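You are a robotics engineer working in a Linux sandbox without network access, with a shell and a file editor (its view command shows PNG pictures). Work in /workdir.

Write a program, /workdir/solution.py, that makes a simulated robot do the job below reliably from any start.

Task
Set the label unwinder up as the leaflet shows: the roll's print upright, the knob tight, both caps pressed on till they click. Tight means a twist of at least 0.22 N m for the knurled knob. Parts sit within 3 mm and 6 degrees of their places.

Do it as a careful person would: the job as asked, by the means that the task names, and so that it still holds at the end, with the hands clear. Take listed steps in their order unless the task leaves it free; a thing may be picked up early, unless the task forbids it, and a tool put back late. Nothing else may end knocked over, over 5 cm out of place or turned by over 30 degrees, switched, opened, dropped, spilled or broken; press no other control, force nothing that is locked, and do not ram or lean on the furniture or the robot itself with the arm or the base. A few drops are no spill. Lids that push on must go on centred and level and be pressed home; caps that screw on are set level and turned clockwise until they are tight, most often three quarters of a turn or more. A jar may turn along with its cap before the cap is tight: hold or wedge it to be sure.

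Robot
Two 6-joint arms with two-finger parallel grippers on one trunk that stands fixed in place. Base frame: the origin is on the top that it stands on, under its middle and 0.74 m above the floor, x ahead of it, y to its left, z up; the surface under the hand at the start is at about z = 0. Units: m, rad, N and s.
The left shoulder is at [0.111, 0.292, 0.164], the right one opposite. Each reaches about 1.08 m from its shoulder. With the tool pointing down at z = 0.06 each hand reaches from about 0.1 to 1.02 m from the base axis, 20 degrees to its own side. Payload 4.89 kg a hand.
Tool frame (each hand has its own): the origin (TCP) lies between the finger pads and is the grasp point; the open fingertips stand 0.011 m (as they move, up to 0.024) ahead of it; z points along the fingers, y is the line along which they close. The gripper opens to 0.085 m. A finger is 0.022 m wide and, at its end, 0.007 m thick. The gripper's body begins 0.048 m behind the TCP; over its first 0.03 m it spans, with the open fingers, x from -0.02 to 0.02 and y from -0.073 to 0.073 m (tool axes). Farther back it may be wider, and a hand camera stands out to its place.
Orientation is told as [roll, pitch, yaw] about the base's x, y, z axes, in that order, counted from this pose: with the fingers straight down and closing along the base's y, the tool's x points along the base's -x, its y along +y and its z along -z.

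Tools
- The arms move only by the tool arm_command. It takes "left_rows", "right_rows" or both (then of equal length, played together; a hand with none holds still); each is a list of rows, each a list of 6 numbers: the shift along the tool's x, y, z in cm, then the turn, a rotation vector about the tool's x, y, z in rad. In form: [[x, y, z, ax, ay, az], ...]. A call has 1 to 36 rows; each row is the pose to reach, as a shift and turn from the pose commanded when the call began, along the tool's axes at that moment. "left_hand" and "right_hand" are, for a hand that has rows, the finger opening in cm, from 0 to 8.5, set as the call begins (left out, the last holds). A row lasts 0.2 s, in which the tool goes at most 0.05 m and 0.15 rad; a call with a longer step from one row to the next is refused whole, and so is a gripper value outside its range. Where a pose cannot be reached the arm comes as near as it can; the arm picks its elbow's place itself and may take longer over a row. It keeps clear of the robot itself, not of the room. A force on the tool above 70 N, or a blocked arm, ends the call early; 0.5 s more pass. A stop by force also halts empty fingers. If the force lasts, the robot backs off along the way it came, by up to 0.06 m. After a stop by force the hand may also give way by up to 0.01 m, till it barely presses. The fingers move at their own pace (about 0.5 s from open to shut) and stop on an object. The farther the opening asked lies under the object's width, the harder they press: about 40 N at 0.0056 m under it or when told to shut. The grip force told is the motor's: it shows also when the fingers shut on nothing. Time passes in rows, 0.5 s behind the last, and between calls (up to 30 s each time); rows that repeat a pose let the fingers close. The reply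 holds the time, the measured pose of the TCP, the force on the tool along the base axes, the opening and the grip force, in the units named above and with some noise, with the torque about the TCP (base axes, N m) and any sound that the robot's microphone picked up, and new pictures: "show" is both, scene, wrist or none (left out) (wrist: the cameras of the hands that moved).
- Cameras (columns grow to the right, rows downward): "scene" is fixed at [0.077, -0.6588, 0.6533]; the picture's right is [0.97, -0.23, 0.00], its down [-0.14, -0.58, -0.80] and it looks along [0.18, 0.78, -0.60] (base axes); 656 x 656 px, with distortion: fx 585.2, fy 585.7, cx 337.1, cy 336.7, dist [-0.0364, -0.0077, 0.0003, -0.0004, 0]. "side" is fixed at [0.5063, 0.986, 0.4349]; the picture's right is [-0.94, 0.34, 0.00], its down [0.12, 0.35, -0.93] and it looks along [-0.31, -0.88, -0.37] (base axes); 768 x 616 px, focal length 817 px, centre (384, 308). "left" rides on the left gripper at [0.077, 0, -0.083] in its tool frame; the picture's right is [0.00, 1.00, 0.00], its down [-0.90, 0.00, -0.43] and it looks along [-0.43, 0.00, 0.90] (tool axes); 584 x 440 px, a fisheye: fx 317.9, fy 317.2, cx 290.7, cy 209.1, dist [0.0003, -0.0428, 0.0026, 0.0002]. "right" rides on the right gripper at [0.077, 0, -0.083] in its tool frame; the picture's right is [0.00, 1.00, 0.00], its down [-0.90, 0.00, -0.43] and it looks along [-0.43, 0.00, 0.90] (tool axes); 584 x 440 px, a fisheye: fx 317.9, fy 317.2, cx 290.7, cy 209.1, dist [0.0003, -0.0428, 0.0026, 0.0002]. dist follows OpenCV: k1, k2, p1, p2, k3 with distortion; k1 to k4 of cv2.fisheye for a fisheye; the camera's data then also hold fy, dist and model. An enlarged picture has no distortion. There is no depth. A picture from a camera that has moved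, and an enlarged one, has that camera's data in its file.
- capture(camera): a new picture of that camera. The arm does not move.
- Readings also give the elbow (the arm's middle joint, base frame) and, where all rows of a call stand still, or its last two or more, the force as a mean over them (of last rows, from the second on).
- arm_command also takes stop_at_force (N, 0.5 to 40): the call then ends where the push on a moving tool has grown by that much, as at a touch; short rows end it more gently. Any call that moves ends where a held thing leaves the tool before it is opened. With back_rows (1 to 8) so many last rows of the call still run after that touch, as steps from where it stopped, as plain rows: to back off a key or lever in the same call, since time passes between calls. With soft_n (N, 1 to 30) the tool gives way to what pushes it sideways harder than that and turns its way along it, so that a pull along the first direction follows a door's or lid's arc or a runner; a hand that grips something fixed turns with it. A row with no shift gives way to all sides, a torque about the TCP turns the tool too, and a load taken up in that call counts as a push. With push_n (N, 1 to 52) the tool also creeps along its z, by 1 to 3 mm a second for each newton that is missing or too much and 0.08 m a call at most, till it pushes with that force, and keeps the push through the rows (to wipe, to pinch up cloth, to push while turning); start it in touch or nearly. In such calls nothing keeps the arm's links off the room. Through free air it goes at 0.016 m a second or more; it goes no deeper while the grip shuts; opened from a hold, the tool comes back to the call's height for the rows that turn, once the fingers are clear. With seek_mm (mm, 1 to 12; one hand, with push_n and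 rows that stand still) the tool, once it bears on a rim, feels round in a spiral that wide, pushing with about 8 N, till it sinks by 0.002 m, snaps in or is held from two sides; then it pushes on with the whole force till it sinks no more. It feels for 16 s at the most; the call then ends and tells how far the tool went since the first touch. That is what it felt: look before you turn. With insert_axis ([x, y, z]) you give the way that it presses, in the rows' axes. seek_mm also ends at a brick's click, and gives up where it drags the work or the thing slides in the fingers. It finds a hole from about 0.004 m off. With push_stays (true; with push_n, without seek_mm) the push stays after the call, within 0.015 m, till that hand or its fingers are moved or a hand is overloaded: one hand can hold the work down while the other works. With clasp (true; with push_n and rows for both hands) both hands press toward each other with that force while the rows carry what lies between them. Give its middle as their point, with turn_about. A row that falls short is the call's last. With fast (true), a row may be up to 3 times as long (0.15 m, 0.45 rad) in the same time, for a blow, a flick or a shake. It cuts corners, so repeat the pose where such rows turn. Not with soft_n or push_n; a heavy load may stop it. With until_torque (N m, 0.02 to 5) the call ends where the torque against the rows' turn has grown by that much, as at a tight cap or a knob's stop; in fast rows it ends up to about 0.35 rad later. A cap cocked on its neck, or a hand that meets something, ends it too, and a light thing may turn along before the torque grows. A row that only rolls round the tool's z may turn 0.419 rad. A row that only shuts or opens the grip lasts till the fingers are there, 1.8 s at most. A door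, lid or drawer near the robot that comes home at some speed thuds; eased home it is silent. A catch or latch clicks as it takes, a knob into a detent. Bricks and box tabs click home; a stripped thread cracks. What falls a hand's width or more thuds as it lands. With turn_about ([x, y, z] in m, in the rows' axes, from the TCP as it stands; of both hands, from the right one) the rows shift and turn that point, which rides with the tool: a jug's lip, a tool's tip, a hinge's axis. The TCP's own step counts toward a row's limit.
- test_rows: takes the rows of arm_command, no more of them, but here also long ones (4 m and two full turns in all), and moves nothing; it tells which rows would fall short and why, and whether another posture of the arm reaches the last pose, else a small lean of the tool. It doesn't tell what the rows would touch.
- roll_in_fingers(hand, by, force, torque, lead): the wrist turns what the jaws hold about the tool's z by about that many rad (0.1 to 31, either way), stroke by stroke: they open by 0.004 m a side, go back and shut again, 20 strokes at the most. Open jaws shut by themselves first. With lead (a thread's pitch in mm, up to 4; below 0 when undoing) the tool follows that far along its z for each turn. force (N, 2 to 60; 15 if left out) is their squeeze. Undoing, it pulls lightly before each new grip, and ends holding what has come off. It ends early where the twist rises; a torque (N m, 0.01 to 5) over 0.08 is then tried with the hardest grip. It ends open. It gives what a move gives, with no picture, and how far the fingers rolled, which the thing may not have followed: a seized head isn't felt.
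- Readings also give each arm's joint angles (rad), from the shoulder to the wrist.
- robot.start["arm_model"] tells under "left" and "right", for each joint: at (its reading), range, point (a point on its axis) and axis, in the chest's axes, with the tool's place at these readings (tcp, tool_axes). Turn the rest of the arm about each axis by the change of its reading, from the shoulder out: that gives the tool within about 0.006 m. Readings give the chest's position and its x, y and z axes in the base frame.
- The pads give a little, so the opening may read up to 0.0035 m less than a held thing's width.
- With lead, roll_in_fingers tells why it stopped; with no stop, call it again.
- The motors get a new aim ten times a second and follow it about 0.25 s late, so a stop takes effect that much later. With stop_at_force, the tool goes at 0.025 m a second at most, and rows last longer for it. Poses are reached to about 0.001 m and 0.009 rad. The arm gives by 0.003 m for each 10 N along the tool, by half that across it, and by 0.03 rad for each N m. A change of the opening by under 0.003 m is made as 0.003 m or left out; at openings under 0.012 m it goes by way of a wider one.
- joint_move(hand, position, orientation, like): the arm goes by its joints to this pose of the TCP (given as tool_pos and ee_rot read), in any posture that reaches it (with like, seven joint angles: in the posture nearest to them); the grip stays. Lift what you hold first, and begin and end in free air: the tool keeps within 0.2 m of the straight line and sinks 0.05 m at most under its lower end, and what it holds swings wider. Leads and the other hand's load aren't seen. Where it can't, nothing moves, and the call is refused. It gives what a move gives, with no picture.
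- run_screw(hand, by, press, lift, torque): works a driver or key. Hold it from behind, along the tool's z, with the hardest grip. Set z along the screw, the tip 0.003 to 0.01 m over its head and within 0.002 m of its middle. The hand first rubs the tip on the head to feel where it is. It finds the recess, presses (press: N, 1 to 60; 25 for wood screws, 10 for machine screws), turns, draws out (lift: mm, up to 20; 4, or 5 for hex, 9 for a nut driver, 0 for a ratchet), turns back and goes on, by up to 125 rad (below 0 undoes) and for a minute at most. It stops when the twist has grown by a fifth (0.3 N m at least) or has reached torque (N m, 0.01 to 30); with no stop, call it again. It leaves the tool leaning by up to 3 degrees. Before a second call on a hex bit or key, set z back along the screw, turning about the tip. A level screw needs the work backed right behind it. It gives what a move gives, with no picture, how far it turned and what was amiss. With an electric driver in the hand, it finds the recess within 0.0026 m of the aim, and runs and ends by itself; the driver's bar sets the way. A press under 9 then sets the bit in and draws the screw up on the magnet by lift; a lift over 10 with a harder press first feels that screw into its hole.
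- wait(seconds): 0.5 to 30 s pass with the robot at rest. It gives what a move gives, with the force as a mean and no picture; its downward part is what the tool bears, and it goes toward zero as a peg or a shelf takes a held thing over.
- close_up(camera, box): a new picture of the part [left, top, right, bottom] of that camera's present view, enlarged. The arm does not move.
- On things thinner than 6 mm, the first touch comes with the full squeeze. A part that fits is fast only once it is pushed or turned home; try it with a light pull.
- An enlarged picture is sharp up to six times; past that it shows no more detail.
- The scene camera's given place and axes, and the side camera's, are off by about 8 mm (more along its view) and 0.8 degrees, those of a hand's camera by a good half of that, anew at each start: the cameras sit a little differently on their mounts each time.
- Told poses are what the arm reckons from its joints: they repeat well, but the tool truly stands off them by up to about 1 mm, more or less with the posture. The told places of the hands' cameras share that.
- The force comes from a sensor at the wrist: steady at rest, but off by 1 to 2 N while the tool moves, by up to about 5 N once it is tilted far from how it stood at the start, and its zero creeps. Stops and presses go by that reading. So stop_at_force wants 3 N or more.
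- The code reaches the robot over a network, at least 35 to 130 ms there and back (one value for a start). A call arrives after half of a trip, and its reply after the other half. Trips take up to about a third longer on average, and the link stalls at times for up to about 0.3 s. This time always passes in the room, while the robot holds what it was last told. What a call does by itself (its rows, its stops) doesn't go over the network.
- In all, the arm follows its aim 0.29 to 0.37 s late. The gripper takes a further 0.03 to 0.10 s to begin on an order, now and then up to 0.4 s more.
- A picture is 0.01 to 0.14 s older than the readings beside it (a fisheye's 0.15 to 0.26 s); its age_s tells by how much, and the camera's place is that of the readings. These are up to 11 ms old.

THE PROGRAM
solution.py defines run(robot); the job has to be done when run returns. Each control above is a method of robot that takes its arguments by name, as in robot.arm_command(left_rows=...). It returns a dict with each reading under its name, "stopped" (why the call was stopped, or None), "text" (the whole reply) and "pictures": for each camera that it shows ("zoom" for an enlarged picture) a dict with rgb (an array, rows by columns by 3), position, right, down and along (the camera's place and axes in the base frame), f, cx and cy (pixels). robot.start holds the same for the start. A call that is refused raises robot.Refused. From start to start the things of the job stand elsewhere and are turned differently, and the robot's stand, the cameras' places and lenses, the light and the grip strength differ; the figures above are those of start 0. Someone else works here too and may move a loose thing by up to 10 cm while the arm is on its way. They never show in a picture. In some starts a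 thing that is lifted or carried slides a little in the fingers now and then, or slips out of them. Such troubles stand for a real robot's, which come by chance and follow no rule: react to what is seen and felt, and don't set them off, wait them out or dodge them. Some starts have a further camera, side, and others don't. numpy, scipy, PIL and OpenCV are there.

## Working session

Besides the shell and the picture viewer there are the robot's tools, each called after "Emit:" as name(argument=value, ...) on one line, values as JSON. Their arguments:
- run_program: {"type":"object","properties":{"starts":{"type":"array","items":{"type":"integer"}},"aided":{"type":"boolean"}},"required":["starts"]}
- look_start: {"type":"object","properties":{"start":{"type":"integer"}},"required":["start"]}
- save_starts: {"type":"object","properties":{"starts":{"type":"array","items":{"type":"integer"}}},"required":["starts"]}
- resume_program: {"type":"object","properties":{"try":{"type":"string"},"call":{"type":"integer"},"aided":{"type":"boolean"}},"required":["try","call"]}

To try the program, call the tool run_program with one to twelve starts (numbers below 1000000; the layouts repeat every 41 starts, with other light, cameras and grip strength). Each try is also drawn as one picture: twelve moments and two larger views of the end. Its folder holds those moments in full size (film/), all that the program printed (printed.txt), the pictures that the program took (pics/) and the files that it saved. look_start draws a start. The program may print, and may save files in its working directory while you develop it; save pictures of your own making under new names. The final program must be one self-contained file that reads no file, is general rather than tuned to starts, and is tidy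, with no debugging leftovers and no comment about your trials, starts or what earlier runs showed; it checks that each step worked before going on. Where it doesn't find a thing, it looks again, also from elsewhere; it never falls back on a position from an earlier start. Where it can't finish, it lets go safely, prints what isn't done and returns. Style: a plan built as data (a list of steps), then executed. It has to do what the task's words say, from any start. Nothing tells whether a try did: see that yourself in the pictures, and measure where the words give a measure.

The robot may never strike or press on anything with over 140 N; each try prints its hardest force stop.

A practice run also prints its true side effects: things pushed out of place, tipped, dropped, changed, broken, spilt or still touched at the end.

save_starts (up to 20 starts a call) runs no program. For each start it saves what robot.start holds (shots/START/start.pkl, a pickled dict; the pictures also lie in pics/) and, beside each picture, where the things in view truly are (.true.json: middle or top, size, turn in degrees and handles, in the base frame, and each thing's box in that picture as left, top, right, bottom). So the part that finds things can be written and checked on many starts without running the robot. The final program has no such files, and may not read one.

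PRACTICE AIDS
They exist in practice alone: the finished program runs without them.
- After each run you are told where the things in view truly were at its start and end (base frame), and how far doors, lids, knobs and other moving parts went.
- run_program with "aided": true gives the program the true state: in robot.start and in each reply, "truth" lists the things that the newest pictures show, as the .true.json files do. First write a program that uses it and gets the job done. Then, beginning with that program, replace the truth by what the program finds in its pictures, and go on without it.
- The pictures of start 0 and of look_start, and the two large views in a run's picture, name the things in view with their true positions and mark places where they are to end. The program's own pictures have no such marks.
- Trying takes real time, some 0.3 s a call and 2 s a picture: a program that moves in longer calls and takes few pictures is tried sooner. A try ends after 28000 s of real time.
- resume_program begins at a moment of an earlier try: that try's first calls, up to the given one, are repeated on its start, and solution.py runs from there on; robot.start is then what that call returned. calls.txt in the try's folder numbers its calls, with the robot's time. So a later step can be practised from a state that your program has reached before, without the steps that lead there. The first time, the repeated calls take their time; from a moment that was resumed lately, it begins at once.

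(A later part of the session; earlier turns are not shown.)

Emit:
run_program(starts=[120,121,124,125], aided=true)

```text
start 120: the program ran to its end; ended at 447 s after 216 calls; force stops 0; side effects: none; picture: runs/030_start120/film.png
truly, at the start (base frame, m): hub flange middle [0.105, 0.272, 0.025], turned -126.0 degrees; basil label roll middle [0.191, 0.14, 0.023], turned 34.0 degrees; cover flange middle [0.366, 0.311, 0.009], turned -109.0 degrees; guide roller middle [0.566, -0.191, 0.025], turned 25.0 degrees; guide roller middle [0.157, -0.216, 0.025], turned -48.0 degrees; peel plate middle [0.356, -0.204, 0.036], turned -103.0 degrees; knurled knob middle [0.482, 0.195, 0.009], turned -24.0 degrees; retaining cap middle [0.457, 0.0, 0.008], turned 118.0 degrees; retaining cap middle [0.425, -0.237, 0.008], turned -72.0 degrees; leaflet middle [0.624, 0.085, 0.133], turned -90.0 degrees; plate stand middle [0.356, -0.204, 0.008], turned -103.0 degrees; thick roller middle [0.31, -0.342, 0.03], turned -90.0 degrees
truly, at the end (base frame, m): hub flange middle [0.194, 0.186, 0.024], turned -153.0 degrees; basil label roll middle [0.191, 0.14, 0.023], turned 34.0 degrees; cover flange middle [0.366, 0.311, 0.009], turned -109.0 degrees; guide roller middle [0.566, -0.191, 0.025], turned 25.0 degrees; guide roller middle [0.157, -0.216, 0.025], turned -48.0 degrees; peel plate middle [0.356, -0.204, 0.036], turned -103.0 degrees; knurled knob middle [0.482, 0.195, 0.009], turned -24.0 degrees; retaining cap middle [0.457, 0.0, 0.008], turned 118.0 degrees; retaining cap middle [0.425, -0.237, 0.008], turned -72.0 degrees
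[86] SEEK fell 0.049 [([0.194, 0.186, 0.024], 129)]
[86] Mishap: staged drop of hub flange.
[116]    STUDY hub flange 4 [0.1779 0.1951 0.0382] [-0.2941  2.2685 -0.3011] 0.61
[116] Mishap: no hand gets at the hub flange.
[140]    STUDY hub flange 4 [0.178  0.1953 0.0386] [-0.0054  2.2353  5.7418] 0.53
[140] Mishap: no hand gets at the hub flange.
[164]    STUDY hub flange 4 [0.178  0.1951 0.0381] [-0.2927  2.2738 -0.3003] 0.64
[164] Mishap: no hand gets at the hub flange.
[188]    STUDY hub flange 4 [0.1782 0.1952 0.0381] [-0.2922  2.2651 -0.3015] 0.67
[188] Mishap: no hand gets at the hub flange.
[212]    STUDY hub flange 4 [0.1781 0.1952 0.0382] [-0.2928  2.2681 -0.3013] 0.67
[212] Mishap: no hand gets at the hub flange.
[212] Stopped: the hub flange could not be fitted. Not done: hub flange, label roll, cover flange, knob.

start 121: the program ran to its end; ended at 1247 s after 542 calls; force stops 0; side effects: none; picture: runs/030_start121/film.png
truly, at the start (base frame, m): hub flange middle [0.116, 0.225, 0.025], turned 55.0 degrees; basil label roll middle [0.331, 0.286, 0.023], turned 171.0 degrees; cover flange middle [0.396, 0.166, 0.009], turned 75.0 degrees; guide roller middle [0.182, -0.282, 0.025], turned -175.0 degrees; guide roller middle [0.132, -0.012, 0.025], turned -40.0 degrees; peel plate middle [0.339, -0.252, 0.036], turned -92.0 degrees; knurled knob middle [0.244, 0.406, 0.009], turned 125.0 degrees; retaining cap middle [0.026, -0.161, 0.008], turned 2.0 degrees; retaining cap middle [0.203, -0.195, 0.008], turned -110.0 degrees; leaflet middle [0.571, 0.011, 0.133], turned -90.0 degrees; plate stand middle [0.339, -0.252, 0.008], turned -92.0 degrees
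truly, at the end (base frame, m): hub flange middle [0.285, 0.07, 0.041], turned 107.0 degrees; basil label roll middle [0.285, 0.07, 0.042], turned -63.0 degrees; cover flange middle [0.285, 0.069, 0.075], turned 79.0 degrees; guide roller middle [0.182, -0.282, 0.025], turned -175.0 degrees; guide roller middle [0.132, -0.012, 0.025], turned -40.0 degrees; peel plate middle [0.339, -0.252, 0.036], turned -92.0 degrees; knurled knob middle [0.285, 0.07, 0.092], turned -54.0 degrees; retaining cap middle [0.026, -0.161, 0.008], turned 2.0 degrees; retaining cap middle [0.203, -0.195, 0.008], turned -110.0 degrees
[87] SEEK fell 0.016 [([0.27, 0.085, 0.115], 15)]
[87] Mishap: staged drop of hub flange.
[156]    STUDY hub flange 4 [0.1094 0.2473 0.0388] [-0.2881  2.2976  5.7447] 0.66
[198]    STUDY hub flange 4 [0.2048 0.2195 0.0015] [-0.0004 -0.0002  0.053 ] 0.66
[236]    STUDY hub flange 4 [0.2154 0.293  0.0013] [0.0026 0.0026 0.0386] 0.49
[269] SEEK fell 0.013 [([0.311, 0.184, 0.023], 180)]
[269] Mishap: staged drop of label roll.
[299]    STUDY label roll 4 [0.31   0.1841 0.0227] [0.0005 3.1447 4.9826] 0.8
[342]    STUDY label roll 4 [0.266  0.2141 0.0288] [ 0.0043 -1.5765  2.8797] 0.62
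[386]    STUDY label roll 4 [0.3    0.2143 0.0225] [ 0.0002 -0.0015 -0.4995] 0.8
[419] SEEK fell 0.012 [([0.364, 0.143, 0.018], 11)]
[419] Mishap: staged drop of cover flange.
[449]    STUDY cover flange 4 [0.3619 0.1426 0.0105] [ 0.0573 -0.1815  3.3801] 0.63
[482] SEEK fell 0.024 [([0.311, 0.212, 0.009], 0)]
[482] Mishap: staged drop of knob.
[512]    STUDY knob 4 [0.3101 0.2117 0.0082] [ 0.008  -0.0342  4.9661] 0.69
[538] The label unwinder is set up.

start 124: the program ran to its end; ended at 982 s after 502 calls; force stops 0; side effects: none; picture: runs/030_start124/film.png
truly, at the start (base frame, m): hub flange middle [0.061, 0.21, 0.025], turned 46.0 degrees; basil label roll middle [0.384, 0.348, 0.023], turned -122.0 degrees; cover flange middle [0.256, 0.334, 0.009], turned -152.0 degrees; guide roller middle [0.227, -0.148, 0.025], turned -160.0 degrees; guide roller middle [0.387, 0.008, 0.025], turned -82.0 degrees; peel plate middle [0.296, -0.136, 0.036], turned -122.0 degrees; knurled knob middle [0.139, 0.092, 0.009], turned 72.0 degrees; retaining cap middle [0.426, -0.235, 0.008], turned 46.0 degrees; retaining cap middle [0.106, -0.047, 0.008], turned -125.0 degrees; leaflet middle [0.566, 0.222, 0.133], turned -86.0 degrees; plate stand middle [0.296, -0.136, 0.008], turned -122.0 degrees
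truly, at the end (base frame, m): hub flange middle [0.285, 0.17, 0.041], turned -96.0 degrees; basil label roll middle [0.286, 0.17, 0.042], turned -47.0 degrees; cover flange middle [0.285, 0.17, 0.075], turned 133.0 degrees; guide roller middle [0.227, -0.148, 0.025], turned -160.0 degrees; guide roller middle [0.387, 0.008, 0.025], turned -82.0 degrees; peel plate middle [0.296, -0.136, 0.036], turned -122.0 degrees; knurled knob middle [0.059, 0.019, 0.009], turned -54.0 degrees; retaining cap middle [0.426, -0.235, 0.008], turned 46.0 degrees; retaining cap middle [0.106, -0.047, 0.008], turned -125.0 degrees
[87] SEEK fell 0.019 [([0.212, 0.17, 0.026], 139)]
[87] Mishap: staged drop of hub flange.
[117]    STUDY hub flange 4 [0.2271 0.1705 0.0447] [-0.1123  2.4434  3.2748] 0.56
[160]    STUDY hub flange 4 [0.1223 0.185  0.0018] [0.0013 0.0019 0.053 ] 0.61
[193] SEEK fell 0.03 [([0.328, 0.23, 0.038], 91)]
[193] Mishap: staged drop of label roll.
[223]    STUDY label roll 4 [0.3417 0.2074 0.0405] [-0.0046 -1.516   2.0988] 0.22
[237]    STUDY label roll 4 [0.3285 0.2302 0.0388] [ 0.0107 -1.5908 -1.0461] 0.75
[279]    STUDY label roll 4 [0.3611 0.3135 0.0232] [ 0.0054  0.0015 -1.0268] 0.78
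[312] SEEK fell 0.025 [([0.263, 0.248, 0.021], 14)]
[312] Mishap: staged drop of cover flange.
[342]    STUDY cover flange 4 [0.263  0.2463 0.0141] [0.0895 0.2299 2.1129] 0.62
[376] SEEK fell 0.015 [([0.059, 0.02, 0.012], 23)]
[376] Mishap: staged drop of knob.
[405]    STUDY knob 4 [0.0573 0.0263 0.0161] [-0.0608  1.0982  5.1485] 0.21
[496]    STUDY knob 4 [0.0614 0.0294 0.0155] [0.0094 1.485  4.3677] 0.22
[496] Mishap: the knob is not to be seen.
[498] Stopped: the knob could not be fitted. Not done: knob.

start 125: the program ran to its end; ended at 1179 s after 511 calls; force stops 0; side effects: none; picture: runs/030_start125/film.png
truly, at the start (base frame, m): hub flange middle [0.136, 0.043, 0.025], turned 170.0 degrees; basil label roll middle [0.219, 0.259, 0.023], turned -48.0 degrees; cover flange middle [0.568, 0.384, 0.009], turned -36.0 degrees; guide roller middle [0.283, -0.134, 0.025], turned -5.0 degrees; guide roller middle [0.358, -0.165, 0.025], turned 85.0 degrees; peel plate middle [0.449, -0.189, 0.036], turned -98.0 degrees; knurled knob middle [0.323, 0.326, 0.009], turned -65.0 degrees; retaining cap middle [0.443, -0.068, 0.008], turned 102.0 degrees; retaining cap middle [0.467, 0.02, 0.008], turned -24.0 degrees; leaflet middle [0.609, 0.053, 0.133], turned -87.0 degrees; plate stand middle [0.449, -0.189, 0.008], turned -98.0 degrees
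truly, at the end (base frame, m): hub flange middle [0.335, 0.119, 0.041], turned 175.0 degrees; basil label roll middle [0.334, 0.119, 0.042], turned -143.0 degrees; cover flange middle [0.335, 0.119, 0.075], turned -87.0 degrees; guide roller middle [0.283, -0.134, 0.025], turned -5.0 degrees; guide roller middle [0.358, -0.165, 0.025], turned 85.0 degrees; peel plate middle [0.449, -0.189, 0.036], turned -98.0 degrees; knurled knob middle [0.335, 0.12, 0.092], turned 111.0 degrees; retaining cap middle [0.443, -0.068, 0.008], turned 102.0 degrees; retaining cap middle [0.467, 0.02, 0.008], turned -24.0 degrees
[86] SEEK fell 0.016 [([0.262, 0.093, 0.026], 139)]
[86] Mishap: staged drop of hub flange.
[116]    STUDY hub flange 4 [0.275  0.0985 0.0444] [0.2892 2.4893 3.1362] 0.62
[160]    STUDY hub flange 4 [0.1385 0.0357 0.0019] [-0.0062 -0.002   0.036 ] 0.51
[195] SEEK fell 0.047 [([0.297, 0.164, 0.039], 14)]
[195] Mishap: staged drop of label roll.
[225]    STUDY label roll 4 [0.2951 0.1644 0.0392] [-0.1286 -0.1986 -0.2878] 0.82
[282]    STUDY cover flange 4 [0.6295 0.3443 0.0011] [-0.0078 -0.0008  0.0347] 0.52
[297] SEEK fell 0.027 [([0.419, 0.15, 0.019], 12)]
[297] Mishap: staged drop of cover flange.
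[327]    STUDY cover flange 4 [0.4168 0.1498 0.0124] [-0.2206  0.0371  5.1095] 0.59
[360] SEEK fell 0.024 [([0.316, 0.371, 0.009], 180)]
[360] Mishap: staged drop of knob.
[391]    STUDY knob 4 [0.3158 0.3698 0.0096] [0.0159 3.1362 4.9702] 0.69
[434]    STUDY knob 4 [0.3018 0.3248 0.0174] [-0.0004  1.578   3.4029] 0.6
[481]    STUDY knob 4 [0.2417 0.3239 0.0092] [-0.0147  0.0051  0.5405] 0.69
[507] The label unwinder is set up.
```

```bash
cd /workdir/dev; ls; ls src; wc -l src/*; cat build.sh
```

```text
H.py
L.py
R.py
S.py
base0.py
build.sh
cam.py
drop_tail.py
ev.py
exp_drop.py
exp_fault.py
exp_grip.py
exp_near.py
fault_tail.py
fault_tail2.py
holds.py
holds1.pkl
holds1.py
holds2.py
holds3.pkl
hub.png
lean1.py
near_tail.py
o.png
peel.png
peel.py
peel2.py
peel3.py
peel4.py
rec.py
seats.py
sheet.png
sheet.py
sheet2.png
show.py
slides.py
slips.py
src
src_v17
src_v4
sub.py
t.py
t1.py
t10.py
t11.py
t12.py
t13.py
t14.py
t15.py
t2.py
t3.py
t4.py
t5.py
t6.py
t7.py
t8.py
t9.py
x1.py
x2.py
x3.py
x4.py
x5.py
x6.py
x7.py
00_head.py
10_view.py
12_fit.py
14_things.py
16_find.py
20_kin.py
30_arm.py
40_scene.py
50_hand.py
60_steps.py
90_run.py
   49 src/00_head.py
   55 src/10_view.py
  172 src/12_fit.py
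  211 src/14_things.py
  145 src/16_find.py
  120 src/20_kin.py
  291 src/30_arm.py
  196 src/40_scene.py
  365 src/50_hand.py
  108 src/60_steps.py
   55 src/90_run.py
 1767 total
#!/bin/bash
# build.sh [runfile|-] [replayRunPrefix upto]   (dev build, with recorder)
cd /workdir; R=${1:--}; [ "$R" = - ] && R=$(ls dev/src/9*.py)
{ cat dev/src/[0-8]*.py $R; [ -n "$2" ] && echo "REPLAY='$(ls -d /workdir/runs/$2* | head -1)/log.pkl'; UPTO=$3"; cat dev/rec.py; } > solution.py; python3 -m py_compile solution.py
```

```bash
cd /workdir/dev; cat src/00_head.py src/10_view.py src/12_fit.py src/14_things.py
```

```text
"""Sets the label unwinder up as its leaflet shows.

The hand cameras find the base plate, the leaflet and the loose parts.  Each
hand's camera is calibrated on the base plate.  PLAN then lists the leaflet's
steps; each is done by the arm that has the most room, and is checked by touch,
sound and sight before the next begins.
"""
import contextlib
import itertools
from dataclasses import dataclass, field, replace

import cv2
import numpy as np
from scipy.ndimage import gaussian_filter1d, maximum_filter
from scipy.spatial.transform import Rotation

UP = np.array([0.0, 0.0, 1.0])


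class Trouble(Exception):
    """A step did not work out; the message says what was seen or felt."""


class NoWay(Trouble):
    """An arm cannot get to a pose, and has not moved."""


def wrap(angle):
    return (angle + np.pi) % (2 * np.pi) - np.pi


def norm(v):
    return np.linalg.norm(v, axis=-1)


def unit(v):
    return v / (norm(v)[..., None] + 1e-12)


def heading(angle):
    """Level unit vectors at these angles from the base's x."""
    angle = np.asarray(angle, float)
    return np.stack([np.cos(angle), np.sin(angle), np.zeros_like(angle)], -1)


def turn_z(angle):
    return Rotation.from_rotvec(angle * UP).as_matrix()


# ---------------------------------------------------------------- pictures

class View:
    """A picture and its camera; mount is the camera's shift and turn from where it is told to be."""

    def __init__(self, picture, mount=np.zeros(6)):
        self.picture = picture
        self.rgb = np.asarray(picture["rgb"], np.float32) if "rgb" in picture else None
        self.blind = None if self.rgb is None else np.zeros(self.rgb.shape[:2], np.uint8)
        self.remount(mount)

    def remount(self, mount):
        told = np.array([self.picture[key] for key in ("right", "down", "along")], float).T
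        self.position = np.asarray(self.picture["position"], float) + told @ mount[:3]
        self.axes = told @ Rotation.from_rotvec(mount[3:]).as_matrix()
        return self

    def project(self, points):
        lens = self.picture
        x, y, z = np.moveaxis((np.asarray(points) - self.position) @ self.axes, -1, 0)
        if lens.get("model") == "fisheye":
            off_axis = np.hypot(x, y) + 1e-12
            angle = np.minimum(np.arctan2(off_axis, z), 1.3)
            scale = angle * np.polyval([*lens["dist"][::-1], 1], angle ** 2) / off_axis
        else:
            scale = 1 / np.maximum(z, 1e-4)
        return np.stack([lens["f"] * x * scale + lens["cx"], lens.get("fy", lens["f"]) * y * scale + lens["cy"]], -1)

    def rays(self, pixels):
        lens = self.picture
        flat = (np.asarray(pixels, float) - [lens["cx"], lens["cy"]]) / [lens["f"], lens.get("fy", lens["f"])]
        if lens.get("model") == "fisheye":
            angles = np.linspace(0, 1.3, 200)
            angle = np.interp(norm(flat), angles * np.polyval([*lens["dist"][::-1], 1], angles ** 2), angles)
            flat = unit(flat) * np.tan(angle)[..., None]
        return unit(np.concatenate([flat, np.ones_like(flat[..., :1])], -1)) @ self.axes.T

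    def blot(self, corners):
        """Leaves out the part of the picture that a solid with these corners covers."""
        outline = cv2.convexHull(np.clip(self.project(corners), -9999, 9999).round().astype(np.int32))
        cv2.fillConvexPoly(self.blind, outline, 1)

    def shows(self, pixels):
        inside = ((pixels >= 4) & (pixels <= np.array(self.rgb.shape[1::-1]) - 5)).all(-1)
        return inside & (self.sample(pixels, self.blind) == 0)

    def sample(self, pixels, image=None):
        """The picture's colours at an array of pixels with one or two axes."""
        grid = np.clip(pixels, -9, 9999).astype(np.float32)
        grid = grid[None] if grid.ndim == 2 else grid
        image = self.rgb if image is None else image
        colours = cv2.remap(image, grid[..., 0], grid[..., 1], cv2.INTER_LINEAR, borderMode=cv2.BORDER_REPLICATE)
        return colours[0] if np.ndim(pixels) == 2 else colours


# ---------------------------------------------------------------- fitting shapes to edges
# A placing is [x, y, z, slant, tilt, yaw] of a thing's foot: it is turned by the yaw, then slanted
# about its own x and then tilted about its own y.

FAINTEST_EDGE = 0.12        # weaker steps in colour are taken for grain


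def placing(x, y, z=0.0, yaw=0.0):
    return np.array([x, y, z, 0.0, 0.0, yaw])


def placing_axes(place):
    return Rotation.from_euler("ZXY", place[[5, 3, 4]]).as_matrix()


def placed(place, points):
    return np.asarray(points) @ placing_axes(place).T + place[:3]


def ring(radius, z, count=36, centre=(0.0, 0.0)):
    """Points on a level circle and the circle's direction at each."""
    angles = (np.arange(count) + 0.5) * 2 * np.pi / count
    return np.hstack([radius * heading(angles) + [*centre, z], heading(angles + np.pi / 2)])


def line(start, end, count):
    """Points on a straight edge, short of its ends, and its direction at each."""
    start, end = np.array(start, float), np.array(end, float)
    points = start + ((np.arange(count) + 0.5) / count)[:, None] * (end - start)
    return np.hstack([points, np.tile(unit(end - start), (count, 1))])


@dataclass
class Shape:
    """The edges of a thing: level circles, mouths of bores, round rods with two flanks, boxes, sheets and lines."""
    rings: list = field(default_factory=list)       # x, y, radius, z, number of points
    mouths: list = field(default_factory=list)      # radius, z, 1 if it faces up or -1 if down
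    rods: list = field(default_factory=list)        # x, y, radius, foot, top
    boxes: list = field(default_factory=list)       # x, half length, half width, foot, top
    sheets: list = field(default_factory=list)      # half thickness, corners [x, z] anticlockwise, yaw
    lines: list = field(default_factory=list)       # start, end, number of points
    sunk: float = -1.0                              # what lies under this height is hidden

    def edges(self, eye):
        """Points on the edges seen from the eye (in the thing's frame) with their directions."""
        edges = [ring(radius, z, count, (x, y)) for x, y, radius, z, count in self.rings]
        edges += [ring(radius, z) for radius, z, way in self.mouths if way * unit(eye - z * UP)[2] > 0.25]
        edges += [line(*entry) for entry in self.lines]
        for x, y, radius, foot, top in self.rods:
            bearing = np.arctan2(eye[1] - y, eye[0] - x)
            spread = np.arccos(min(radius / (np.hypot(eye[0] - x, eye[1] - y) + 1e-9), 1))
            if top - foot > 0.008 and spread > 0.9:
                for flank in radius * heading([bearing - spread, bearing + spread]):
                    edges.append(line(flank + [x, y, foot], flank + [x, y, top], int((top - foot) / 0.006) + 2))
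        for x, length, width, foot, top in self.boxes:
            corners = np.array([[x - length, -width, 0], [x + length, -width, 0],
                                [x + length, width, 0], [x - length, width, 0]])
            for start, end in zip(corners, np.roll(corners, -1, 0)):
                faces_eye = np.cross(end - start, UP) @ (eye - start) > 0
                z = foot if faces_eye and foot == 0 else top
                edges.append(line(start + z * UP, end + z * UP, int(np.sqrt(norm(end - start)) * 70)))
        for half, corners, yaw in self.sheets:
            starts = np.insert(corners, 1, 0, axis=1) @ turn_z(yaw).T
            ends, across = np.roll(starts, -1, 0), half * heading(yaw + np.pi / 2)
            faces_eye = (np.cross(across, ends - starts) * (eye - starts)).sum(1) > 0
            edge_on = abs(unit(eye) @ across) < 0.3 * half
            for start, end, side, side_before in zip(starts, ends, faces_eye, np.roll(faces_eye, 1)):
                if edge_on and (side or side_before):
                    edges.append(line(start - 0.6 * across, start + 0.6 * across, 10))
                if norm(end - start) > 0.01:
                    edges += [line(start + way * across, end + way * across, 12)
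                              for way in (-1, 1) if side or way * eye @ across > half ** 2]
        edges = np.vstack(edges)
        return edges[self.in_sight(edges[:, :3], eye) & (edges[:, 2] > self.sunk)]

    def in_sight(self, points, eye):
        """Which points no rod hides from the eye."""
        seen, run = np.ones(len(points), bool), eye - points
        for x, y, radius, foot, top in self.rods:
            start = points[:, :2] - [x, y]
            enters, leaves = np.sort(([[foot], [top]] - points[:, 2]) / (run[:, 2] + 1e-12), axis=0)
            nearest = -(start * run[:, :2]).sum(1) / ((run[:, :2] ** 2).sum(1) + 1e-12)
            share = np.clip(nearest, np.maximum(enters, 0), leaves)
            seen &= (leaves < 1e-4) | (norm(start + share[:, None] * run[:, :2]) > radius - 0.0001)
        return seen

    def outline(self, view, place):
        edges = self.edges((view.position - place[:3]) @ placing_axes(place))
        return edges[view.shows(view.project(placed(place, edges[:, :3])))]


def edge_pixels(view, place, edges):
    """Where the edges lie in the picture, and their directions there."""
    pixels = view.project(placed(place, edges[:, :3]))
    return pixels, unit(view.project(placed(place, edges[:, :3] + 1e-4 * edges[:, 3:])) - pixels)


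def nearest_edges(view, place, edges, reach):
    """The strongest step in colour across each edge within reach (m): found, its pixel, its normal."""
    pixels, along = edge_pixels(view, place, edges)
    across = along[:, ::-1] * [-1, 1]
    reach = max(reach * view.picture["f"] / norm(place[:3] - view.position), 1.5)
    offsets = np.arange(-int(2 * reach) - 6, int(2 * reach) + 7) / 2
    grid = pixels[:, None] + offsets[:, None] * across[:, None]
    profile = sum(view.sample(grid + shift * along[:, None]) for shift in (-2, -1, 0, 1, 2)) / 5
    slope = norm(gaussian_filter1d(np.sqrt(profile + 8), 1.8, axis=1, order=1))
    peaks = ((slope[:, 1:-1] >= np.maximum(slope[:, :-2], FAINTEST_EDGE)) & (slope[:, 1:-1] > slope[:, 2:])
             & (np.abs(offsets[1:-1]) <= reach))
    merit = peaks * np.sqrt(slope[:, 1:-1]) * np.exp(-0.7 * (offsets[1:-1] / reach) ** 2)
    best, row = merit.argmax(1) + 1, np.arange(len(edges))
    before, at, after = slope[row, best - 1], slope[row, best], slope[row, best + 1]
    offset = offsets[best] + 0.25 * (after - before) / np.maximum(2 * at - before - after, 1e-9)
    return merit.max(1) > 0, pixels + offset[:, None] * across, across


def fit(shape, views, place, freedom, reaches, mount=None, mount_freedom=np.zeros(6)):
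    """Fits a placing, and the camera's mount if it is left free, to the edges in the views.

    The freedoms tell how far each number may be off.  Gives the placing, the
    mount and the share of the shape's edges that were met.
    """
    guess = np.r_[place, np.zeros(6) if mount is None else mount]
    basis = np.diag(np.r_[freedom, mount_freedom])
    basis = basis[basis.any(1)]

    def misfits(values):
        if mount is not None:
            for view in views:
                view.remount(values[6:])
        return np.concatenate([((view.project(placed(values[:6], points)) - pixels) * across).sum(1)
                               for view, points, pixels, across in matches])

    change = np.zeros(len(basis))
    for reach in reaches:
        values, matches, total = guess + change @ basis, [], 0
        for view in views:
            edges = shape.outline(view, values[:6])
            if len(edges) < 8:
                continue
            found, pixels, across = nearest_edges(view, values[:6], edges, reach)
            pixel_size = norm(values[:3] - view.position) / view.picture["f"]
            matches.append((view, edges[found, :3], pixels[found], across[found] * pixel_size))
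            total += len(edges)
        if not matches:
            return guess[:6], guess[6:], 0.0
        gaps = misfits(values)
        slopes = np.array([misfits(values + 1e-3 * row) - gaps for row in basis]).T / 1e-3
        step = np.zeros(len(basis))
        for _ in range(8):
            weights = 1 / ((0.3 * reach) ** 2 + (gaps + slopes @ step) ** 2)
            step = -np.linalg.solve(slopes.T * weights @ slopes + np.eye(len(basis)),
                                    slopes.T * weights @ gaps + change)
        change += step
        gaps = misfits(guess + change @ basis)
    values = guess + change @ basis
    return values[:6], values[6:], np.sum(np.abs(gaps) < 0.6 * reaches[-1]) / total


def best_fit(shape, view, starts, freedom, reach=0.003):
    """The best of the fits begun at several placings: its placing and the share of edges met."""
    reaches = [reach, 0.002, 0.001, 0.0005, 0.0003]
    place, _, met = max((fit(shape, [view], start, freedom, reaches) for start in starts), key=lambda entry: entry[2])
    return place, met


def apparent_shift(shape, view, before, after):
    """How far the shape's edges move across the view (m) between two placings."""
    points = shape.outline(view, before)[:, :3]
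    pixels = norm(view.project(placed(after, points)) - view.project(placed(before, points)))
    return np.sqrt(np.mean(pixels ** 2)) * norm(before[:3] - view.position) / view.picture["f"]


# ---------------------------------------------------------------- the things

# The base plate's frame: x runs from the spindle's end to the slot's end.
SPINDLE, WHITE_PIN, BLUE_PIN, SLOT = (-0.065, 0.0), (0.06, -0.035), (0.03, 0.04), (0.112, 0.0)
PLATE_SPAN = np.array([0.135, 0.07])
PLATE_TOP, COLLAR_TOP, SLOT_TOP, PIN_TOP, SPINDLE_TOP = 0.01, 0.016, 0.026, 0.074, 0.094
PLATE = Shape(
    rings=[(*SPINDLE, 0.0138, COLLAR_TOP, 40), (*SPINDLE, 0.003, SPINDLE_TOP, 16),
           *[(*pin, 0.0078, COLLAR_TOP, 24) for pin in (WHITE_PIN, BLUE_PIN)],
           *[(*pin, 0.0019, PIN_TOP, 10) for pin in (WHITE_PIN, BLUE_PIN)]],
    rods=[(*SPINDLE, 0.006, COLLAR_TOP, 0.082), *[(*pin, 0.004, COLLAR_TOP, 0.065) for pin in (WHITE_PIN, BLUE_PIN)]],
    boxes=[(0, 0.1348, 0.0698, 0, PLATE_TOP - 0.0005), (SLOT[0], 0.0092, 0.0371, PLATE_TOP, SLOT_TOP)])

LEAFLET_WIDTH, LEAFLET_HEIGHT, LEAFLET_LEAN = 0.42, 0.265, 0.49


def on_leaflet(left, up):
    return np.array([up * np.sin(LEAFLET_LEAN), left, up * np.cos(LEAFLET_LEAN)])


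# The leaflet is known by its sheet's edges and its dark plan view with the red knob in it.
LEAFLET_KNOB = on_leaflet(-0.068, 0.048)
LEAFLET = Shape(lines=[(on_leaflet(*start), on_leaflet(*end), count) for start, end, count in [
    ((-0.167, 0.0125), (-0.0335, 0.0125), 20), ((-0.167, 0.0813), (-0.0335, 0.0813), 20),
    ((-0.167, 0.0125), (-0.167, 0.0813), 14), ((-0.0335, 0.0125), (-0.0335, 0.0813), 14),
    ((-0.21, 0), (0.21, 0), 20), ((-0.21, 0), (-0.21, 0.12), 6), ((0.21, 0), (0.21, 0.12), 6)]])


@dataclass
class Pattern:
    """How a thing looks from above: its rims and coloured patches, all at one height."""
    level: float
    rims: np.ndarray
    patches: list           # colours and the points where they lie
    turns: float = 0.0      # the range of yaws in which it looks different
    coarse: int = 1         # how many times coarser than usual the search for it may be


@dataclass(eq=False)
class Kind:
    """A kind of part: how it looks, how big it is and where the fingers take it. They close along its y."""
    shape: Shape
    span: tuple             # half its size along x and y
    height: float
    width: float            # between the fingers
    tips: float             # the fingertips' height over its foot
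    standing: Pattern
    lying: list             # how it may look when it has fallen
    rests: tuple = (0.0,)   # the tilts at which it stays put on the table
    reversible: bool = False
    foot: float = 0.0       # how high over the table it stands while loose
    fallen: "Kind" = None   # the same part as it is taken when it has fallen over
    most_askew: float = np.pi       # how far the fingers may slope against its axis
    sight_error: float = 0.003      # how far off its seat it may seem while it sits there

    @property
    def radius(self):
        return max(self.span)

    @property
    def round(self):
        return self.span[0] == self.span[1]

    @property
    def flanged(self):
        return self.round and self.radius > self.width

    @property
    def waist(self):
        """The height of the middle of its bulk."""
        return 0.0015 if self.flanged else self.height / 2

    @property
    def balls(self):
        """Balls [x, y, z, radius] that fill it out."""
        spread = heading(np.arange(8) * np.pi / 4)[:, :2] * np.maximum(np.array(self.span) - 0.008, 0)
        return [(x, y, z, 0.008) for x, y in spread for z in (0.008, self.height - 0.008)]

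    @property
    def body(self):
        """Upright cylinders [x, y, radius, top] that enclose it."""
        if self.round:
            return [(0, 0, self.width / 2, self.height), (0, 0, self.radius, 0.003)]
        return [(*share * np.array(self.span), 0.005, self.height) for share in np.linspace(-0.9, 0.9, 8)]

    def middle(self, place):
        return placed(place, self.waist * UP)

    def heights(self, place):
        """The heights of the points of its hull."""
        if self.round:
            hull = np.vstack([radius * heading(YAWS) + z * UP for _, _, radius, top in self.body for z in (0, top)])
        else:
            hull = list(itertools.product(*np.outer(self.span, [-1, 1]), (0, self.height)))
        return placed(place, hull)[:, 2]

    def lowest(self, place):
        return self.heights(place).min()

    def resting(self, point, tilt, yaw):
        """Its placing with that tilt and yaw, lowest at the point's height and with its middle over it."""
        place = np.array([0, 0, 0, 0, tilt, yaw])
        return np.r_[point - [*self.middle(place)[:2], self.lowest(place)], place[3:]]

    def turned(self, place, turn):
        """The placing turned about the part's middle, by a rotation in its own axes."""
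        axes = placing_axes(place) @ turn
        yaw, slant, tilt = Rotation.from_matrix(axes).as_euler("ZXY")
        return np.r_[self.middle(place) - self.waist * axes[:, 2], slant, tilt, yaw]

    def retold(self, place):
        """The placings that look the same as this one and in which level jaws can take the part."""
        rises = placing_axes(place)[2]
        if self.round:
            turns = [turn_z(np.arctan2(rises[1], rises[0]) + yaw) for yaw in YAWS]
        else:
            normal = np.eye(3)[np.argmin(self.span)]
            turns = [Rotation.from_rotvec(quarter * np.pi / 2 * normal).as_matrix() @ turn_z(yaw)
                     for quarter in range(4) for yaw in (0, np.pi)]
        if self.reversible:
            turns += [turn @ UPSIDE_DOWN for turn in turns]
        places = [self.turned(place, turn) for turn in turns if abs(rises @ turn[:, 1]) < 0.2]
        least = min((abs(place[4]) for place in places), default=0)
        return [place for place in places if abs(place[4]) < least + 0.5]

    def retold_like(self, place, model):
        """Of the placings that look the same as this one, that which is turned most like the model."""
        return max(self.retold(place), key=lambda place: np.sum(placing_axes(place) * placing_axes(model)))

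    def settled(self, place, level):
        """The placing made exact if the part plainly rests on a level support at that height."""
        axes = placing_axes(place)
        for tilt in self.rests:
            off = abs(np.arccos(axes[2, 2]) - tilt) if self.round else norm(axes[2, 1:])
            if off < 0.07 and abs(self.lowest(place) - level) < 0.003:
                return self.resting(np.r_[self.middle(place)[:2], level], tilt, np.arctan2(axes[1, 2], axes[0, 2]))
        return place


def rings_at(*radii):
    return np.vstack([ring(radius, 0, 32) for radius in radii])


def rectangle(length, width, middle=0.0):
    corners = np.array([[-1, -1, 0], [1, -1, 0], [1, 1, 0], [-1, 1, 0]]) * [length / 2, width / 2, 0] + [middle, 0, 0]
    return np.vstack([line(start, end, int(norm(end - start) / 0.002) + 1)
                      for start, end in zip(corners, np.roll(corners, -1, 0))])


def on_its_side(length, width, colour):
    return [Pattern(width / 2, rectangle(length, width), [(colour, rectangle(0.6 * length, 0.6 * width))], np.pi)]


def leaning_flange(colour):
    rims = [rings_at(0.05) * np.tile([share, 1, 1], 2) for share in np.arange(0.25, 0.9, 0.125)]
    return [Pattern(np.sqrt(0.05 ** 2 - rim[:, 0].max() ** 2), rim, [(colour, 0.7 * rim)], np.pi, 2) for rim in rims]


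def turned_part(rings, mouths, rods):
    return Shape([(0, 0, radius, z, 40) for radius, z in rings], mouths, [(0, 0, *entry) for entry in rods])


def both_ends(mouths, height):
    return [entry for radius, depth in mouths for entry in ((radius, depth, -1), (radius, height - depth, 1))]


def roller(colour):
    shape = turned_part([(0.013, 0.0007), (0.013, 0.0493)], both_ends([(0.0058, 0), (0.00455, 0.0012)], 0.05),
                        [(0.013, 0.002, 0.048)])
    top = Pattern(0.049, rings_at(0.013, 0.0048), [(colour, rings_at(0.009)), ("hole", rings_at(0.0015))])
    return Kind(shape, (0.013, 0.013), 0.05, 0.026, 0.02, top, on_its_side(0.05, 0.026, colour), ANY_WAY[:2], True)


YAWS = np.arange(24) * np.pi / 12
UPSIDE_DOWN = np.diag([-1, 1, -1])
ANY_WAY = (0.0, np.pi / 2, np.pi)

HUB = Kind(turned_part([(0.05, 0.0027), (0.0105, 0.05)], [(0.0066, 0.0496, 1), (0.0066, 0, -1), (0.05, 0.0002, -1)],
                       [(0.0125, 0.003, 0.048), (0.05, 0.0004, 0.0026)]),
           (0.05, 0.05), 0.05, 0.025, 0.022, Pattern(0.003, rings_at(0.05), [("orange", rings_at(0.03, 0.043))]),
           leaning_flange("orange"), most_askew=1.65)
COVER = Kind(turned_part([(0.05, 0.0027), (0.0157, 0.0175)], [(0.0066, 0.0175, 1)], [(0.016, 0.003, 0.017)]),
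             (0.05, 0.05), 0.018, 0.032, 0.0055, Pattern(0.003, rings_at(0.05), [("black", rings_at(0.03, 0.043))]),
             leaning_flange("black"), most_askew=0.55)
ROLL = Kind(turned_part([(0.029, 0), (0.029, 0.046)], both_ends([(0.015, 0), (0.013, 0.0004)], 0.046),
                        [(0.029, 0.001, 0.045)]),
            (0.029, 0.029), 0.046, 0.058, 0.02,
            Pattern(0.046, rings_at(0.029, 0.0145), [("white", rings_at(0.019, 0.025)), ("hole", rings_at(0.005, 0.01))]),
            [Pattern(0.029, rectangle(0.046, 0.058), [("leaf", rectangle(0.004, 0.04, -0.018))], 2 * np.pi)], ANY_WAY)
KNOB = Kind(turned_part([(0.0164, 0.017), (0.0164, 0.0053), (0.0095, 0)], both_ends([(0.0052, 0), (0.0042, 0.001)], 0.017),
                        [(0.016, 0.0058, 0.015), (0.0095, 0.0015, 0.0058)]),
            (0.0165, 0.0165), 0.017, 0.033, 0.003, Pattern(0.017, rings_at(0.0165), [("red", rings_at(0.009, 0.013))]),
            on_its_side(0.012, 0.033, "red"), ANY_WAY, sight_error=0.004)
CAP = Kind(turned_part([(0.008, 0.016), (0.01, 0.014), (0.01, 0.0002)], [(0.005, 0, -1)], [(0.01, 0.001, 0.0135)]),
           (0.01, 0.01), 0.016, 0.02, 0.003, Pattern(0.014, rings_at(0.01), [("green", rings_at(0.003, 0.007))]),
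           on_its_side(0.016, 0.02, "green"), ANY_WAY)
WHITE_ROLLER, BLUE_ROLLER = roller("white"), roller("blue")

# The peel plate is taken by its faces from its stand, and by its edges when it lies flat.
PEEL_CORNERS = [(-0.028, 0), (0.028, 0), (0.03, 0.002), (0.03, 0.058), (0.028, 0.06), (-0.028, 0.06),
                (-0.03, 0.058), (-0.03, 0.002)]
PEEL_LOOKS = (Pattern(0.06, np.vstack([line([-0.03, y, 0], [0.03, y, 0], 24) for y in (-0.0017, 0.0017)]),
                      [("orange", line([-0.028, 0, 0], [0.028, 0, 0], 24))], np.pi),
              [Pattern(0.003, rectangle(0.06, 0.06), [("orange", rectangle(0.035, 0.035))], np.pi / 2)])
FLAT_PEEL_PLATE = Kind(Shape(sheets=[(0.0015, PEEL_CORNERS, np.pi / 2)]), (0.0015, 0.03), 0.06, 0.06, 0.03,
                       *PEEL_LOOKS, rests=(np.pi / 2,), sight_error=0.006)
PEEL_PLATE = Kind(Shape(sheets=[(0.0015, PEEL_CORNERS, 0)]), (0.03, 0.0015), 0.06, 0.003, 0.032,
                  *PEEL_LOOKS, rests=(), foot=0.006, fallen=FLAT_PEEL_PLATE, sight_error=0.006)
STAND = [(x, 0, 0.025, 0.01) for x in (-0.018, 0, 0.018)]
```

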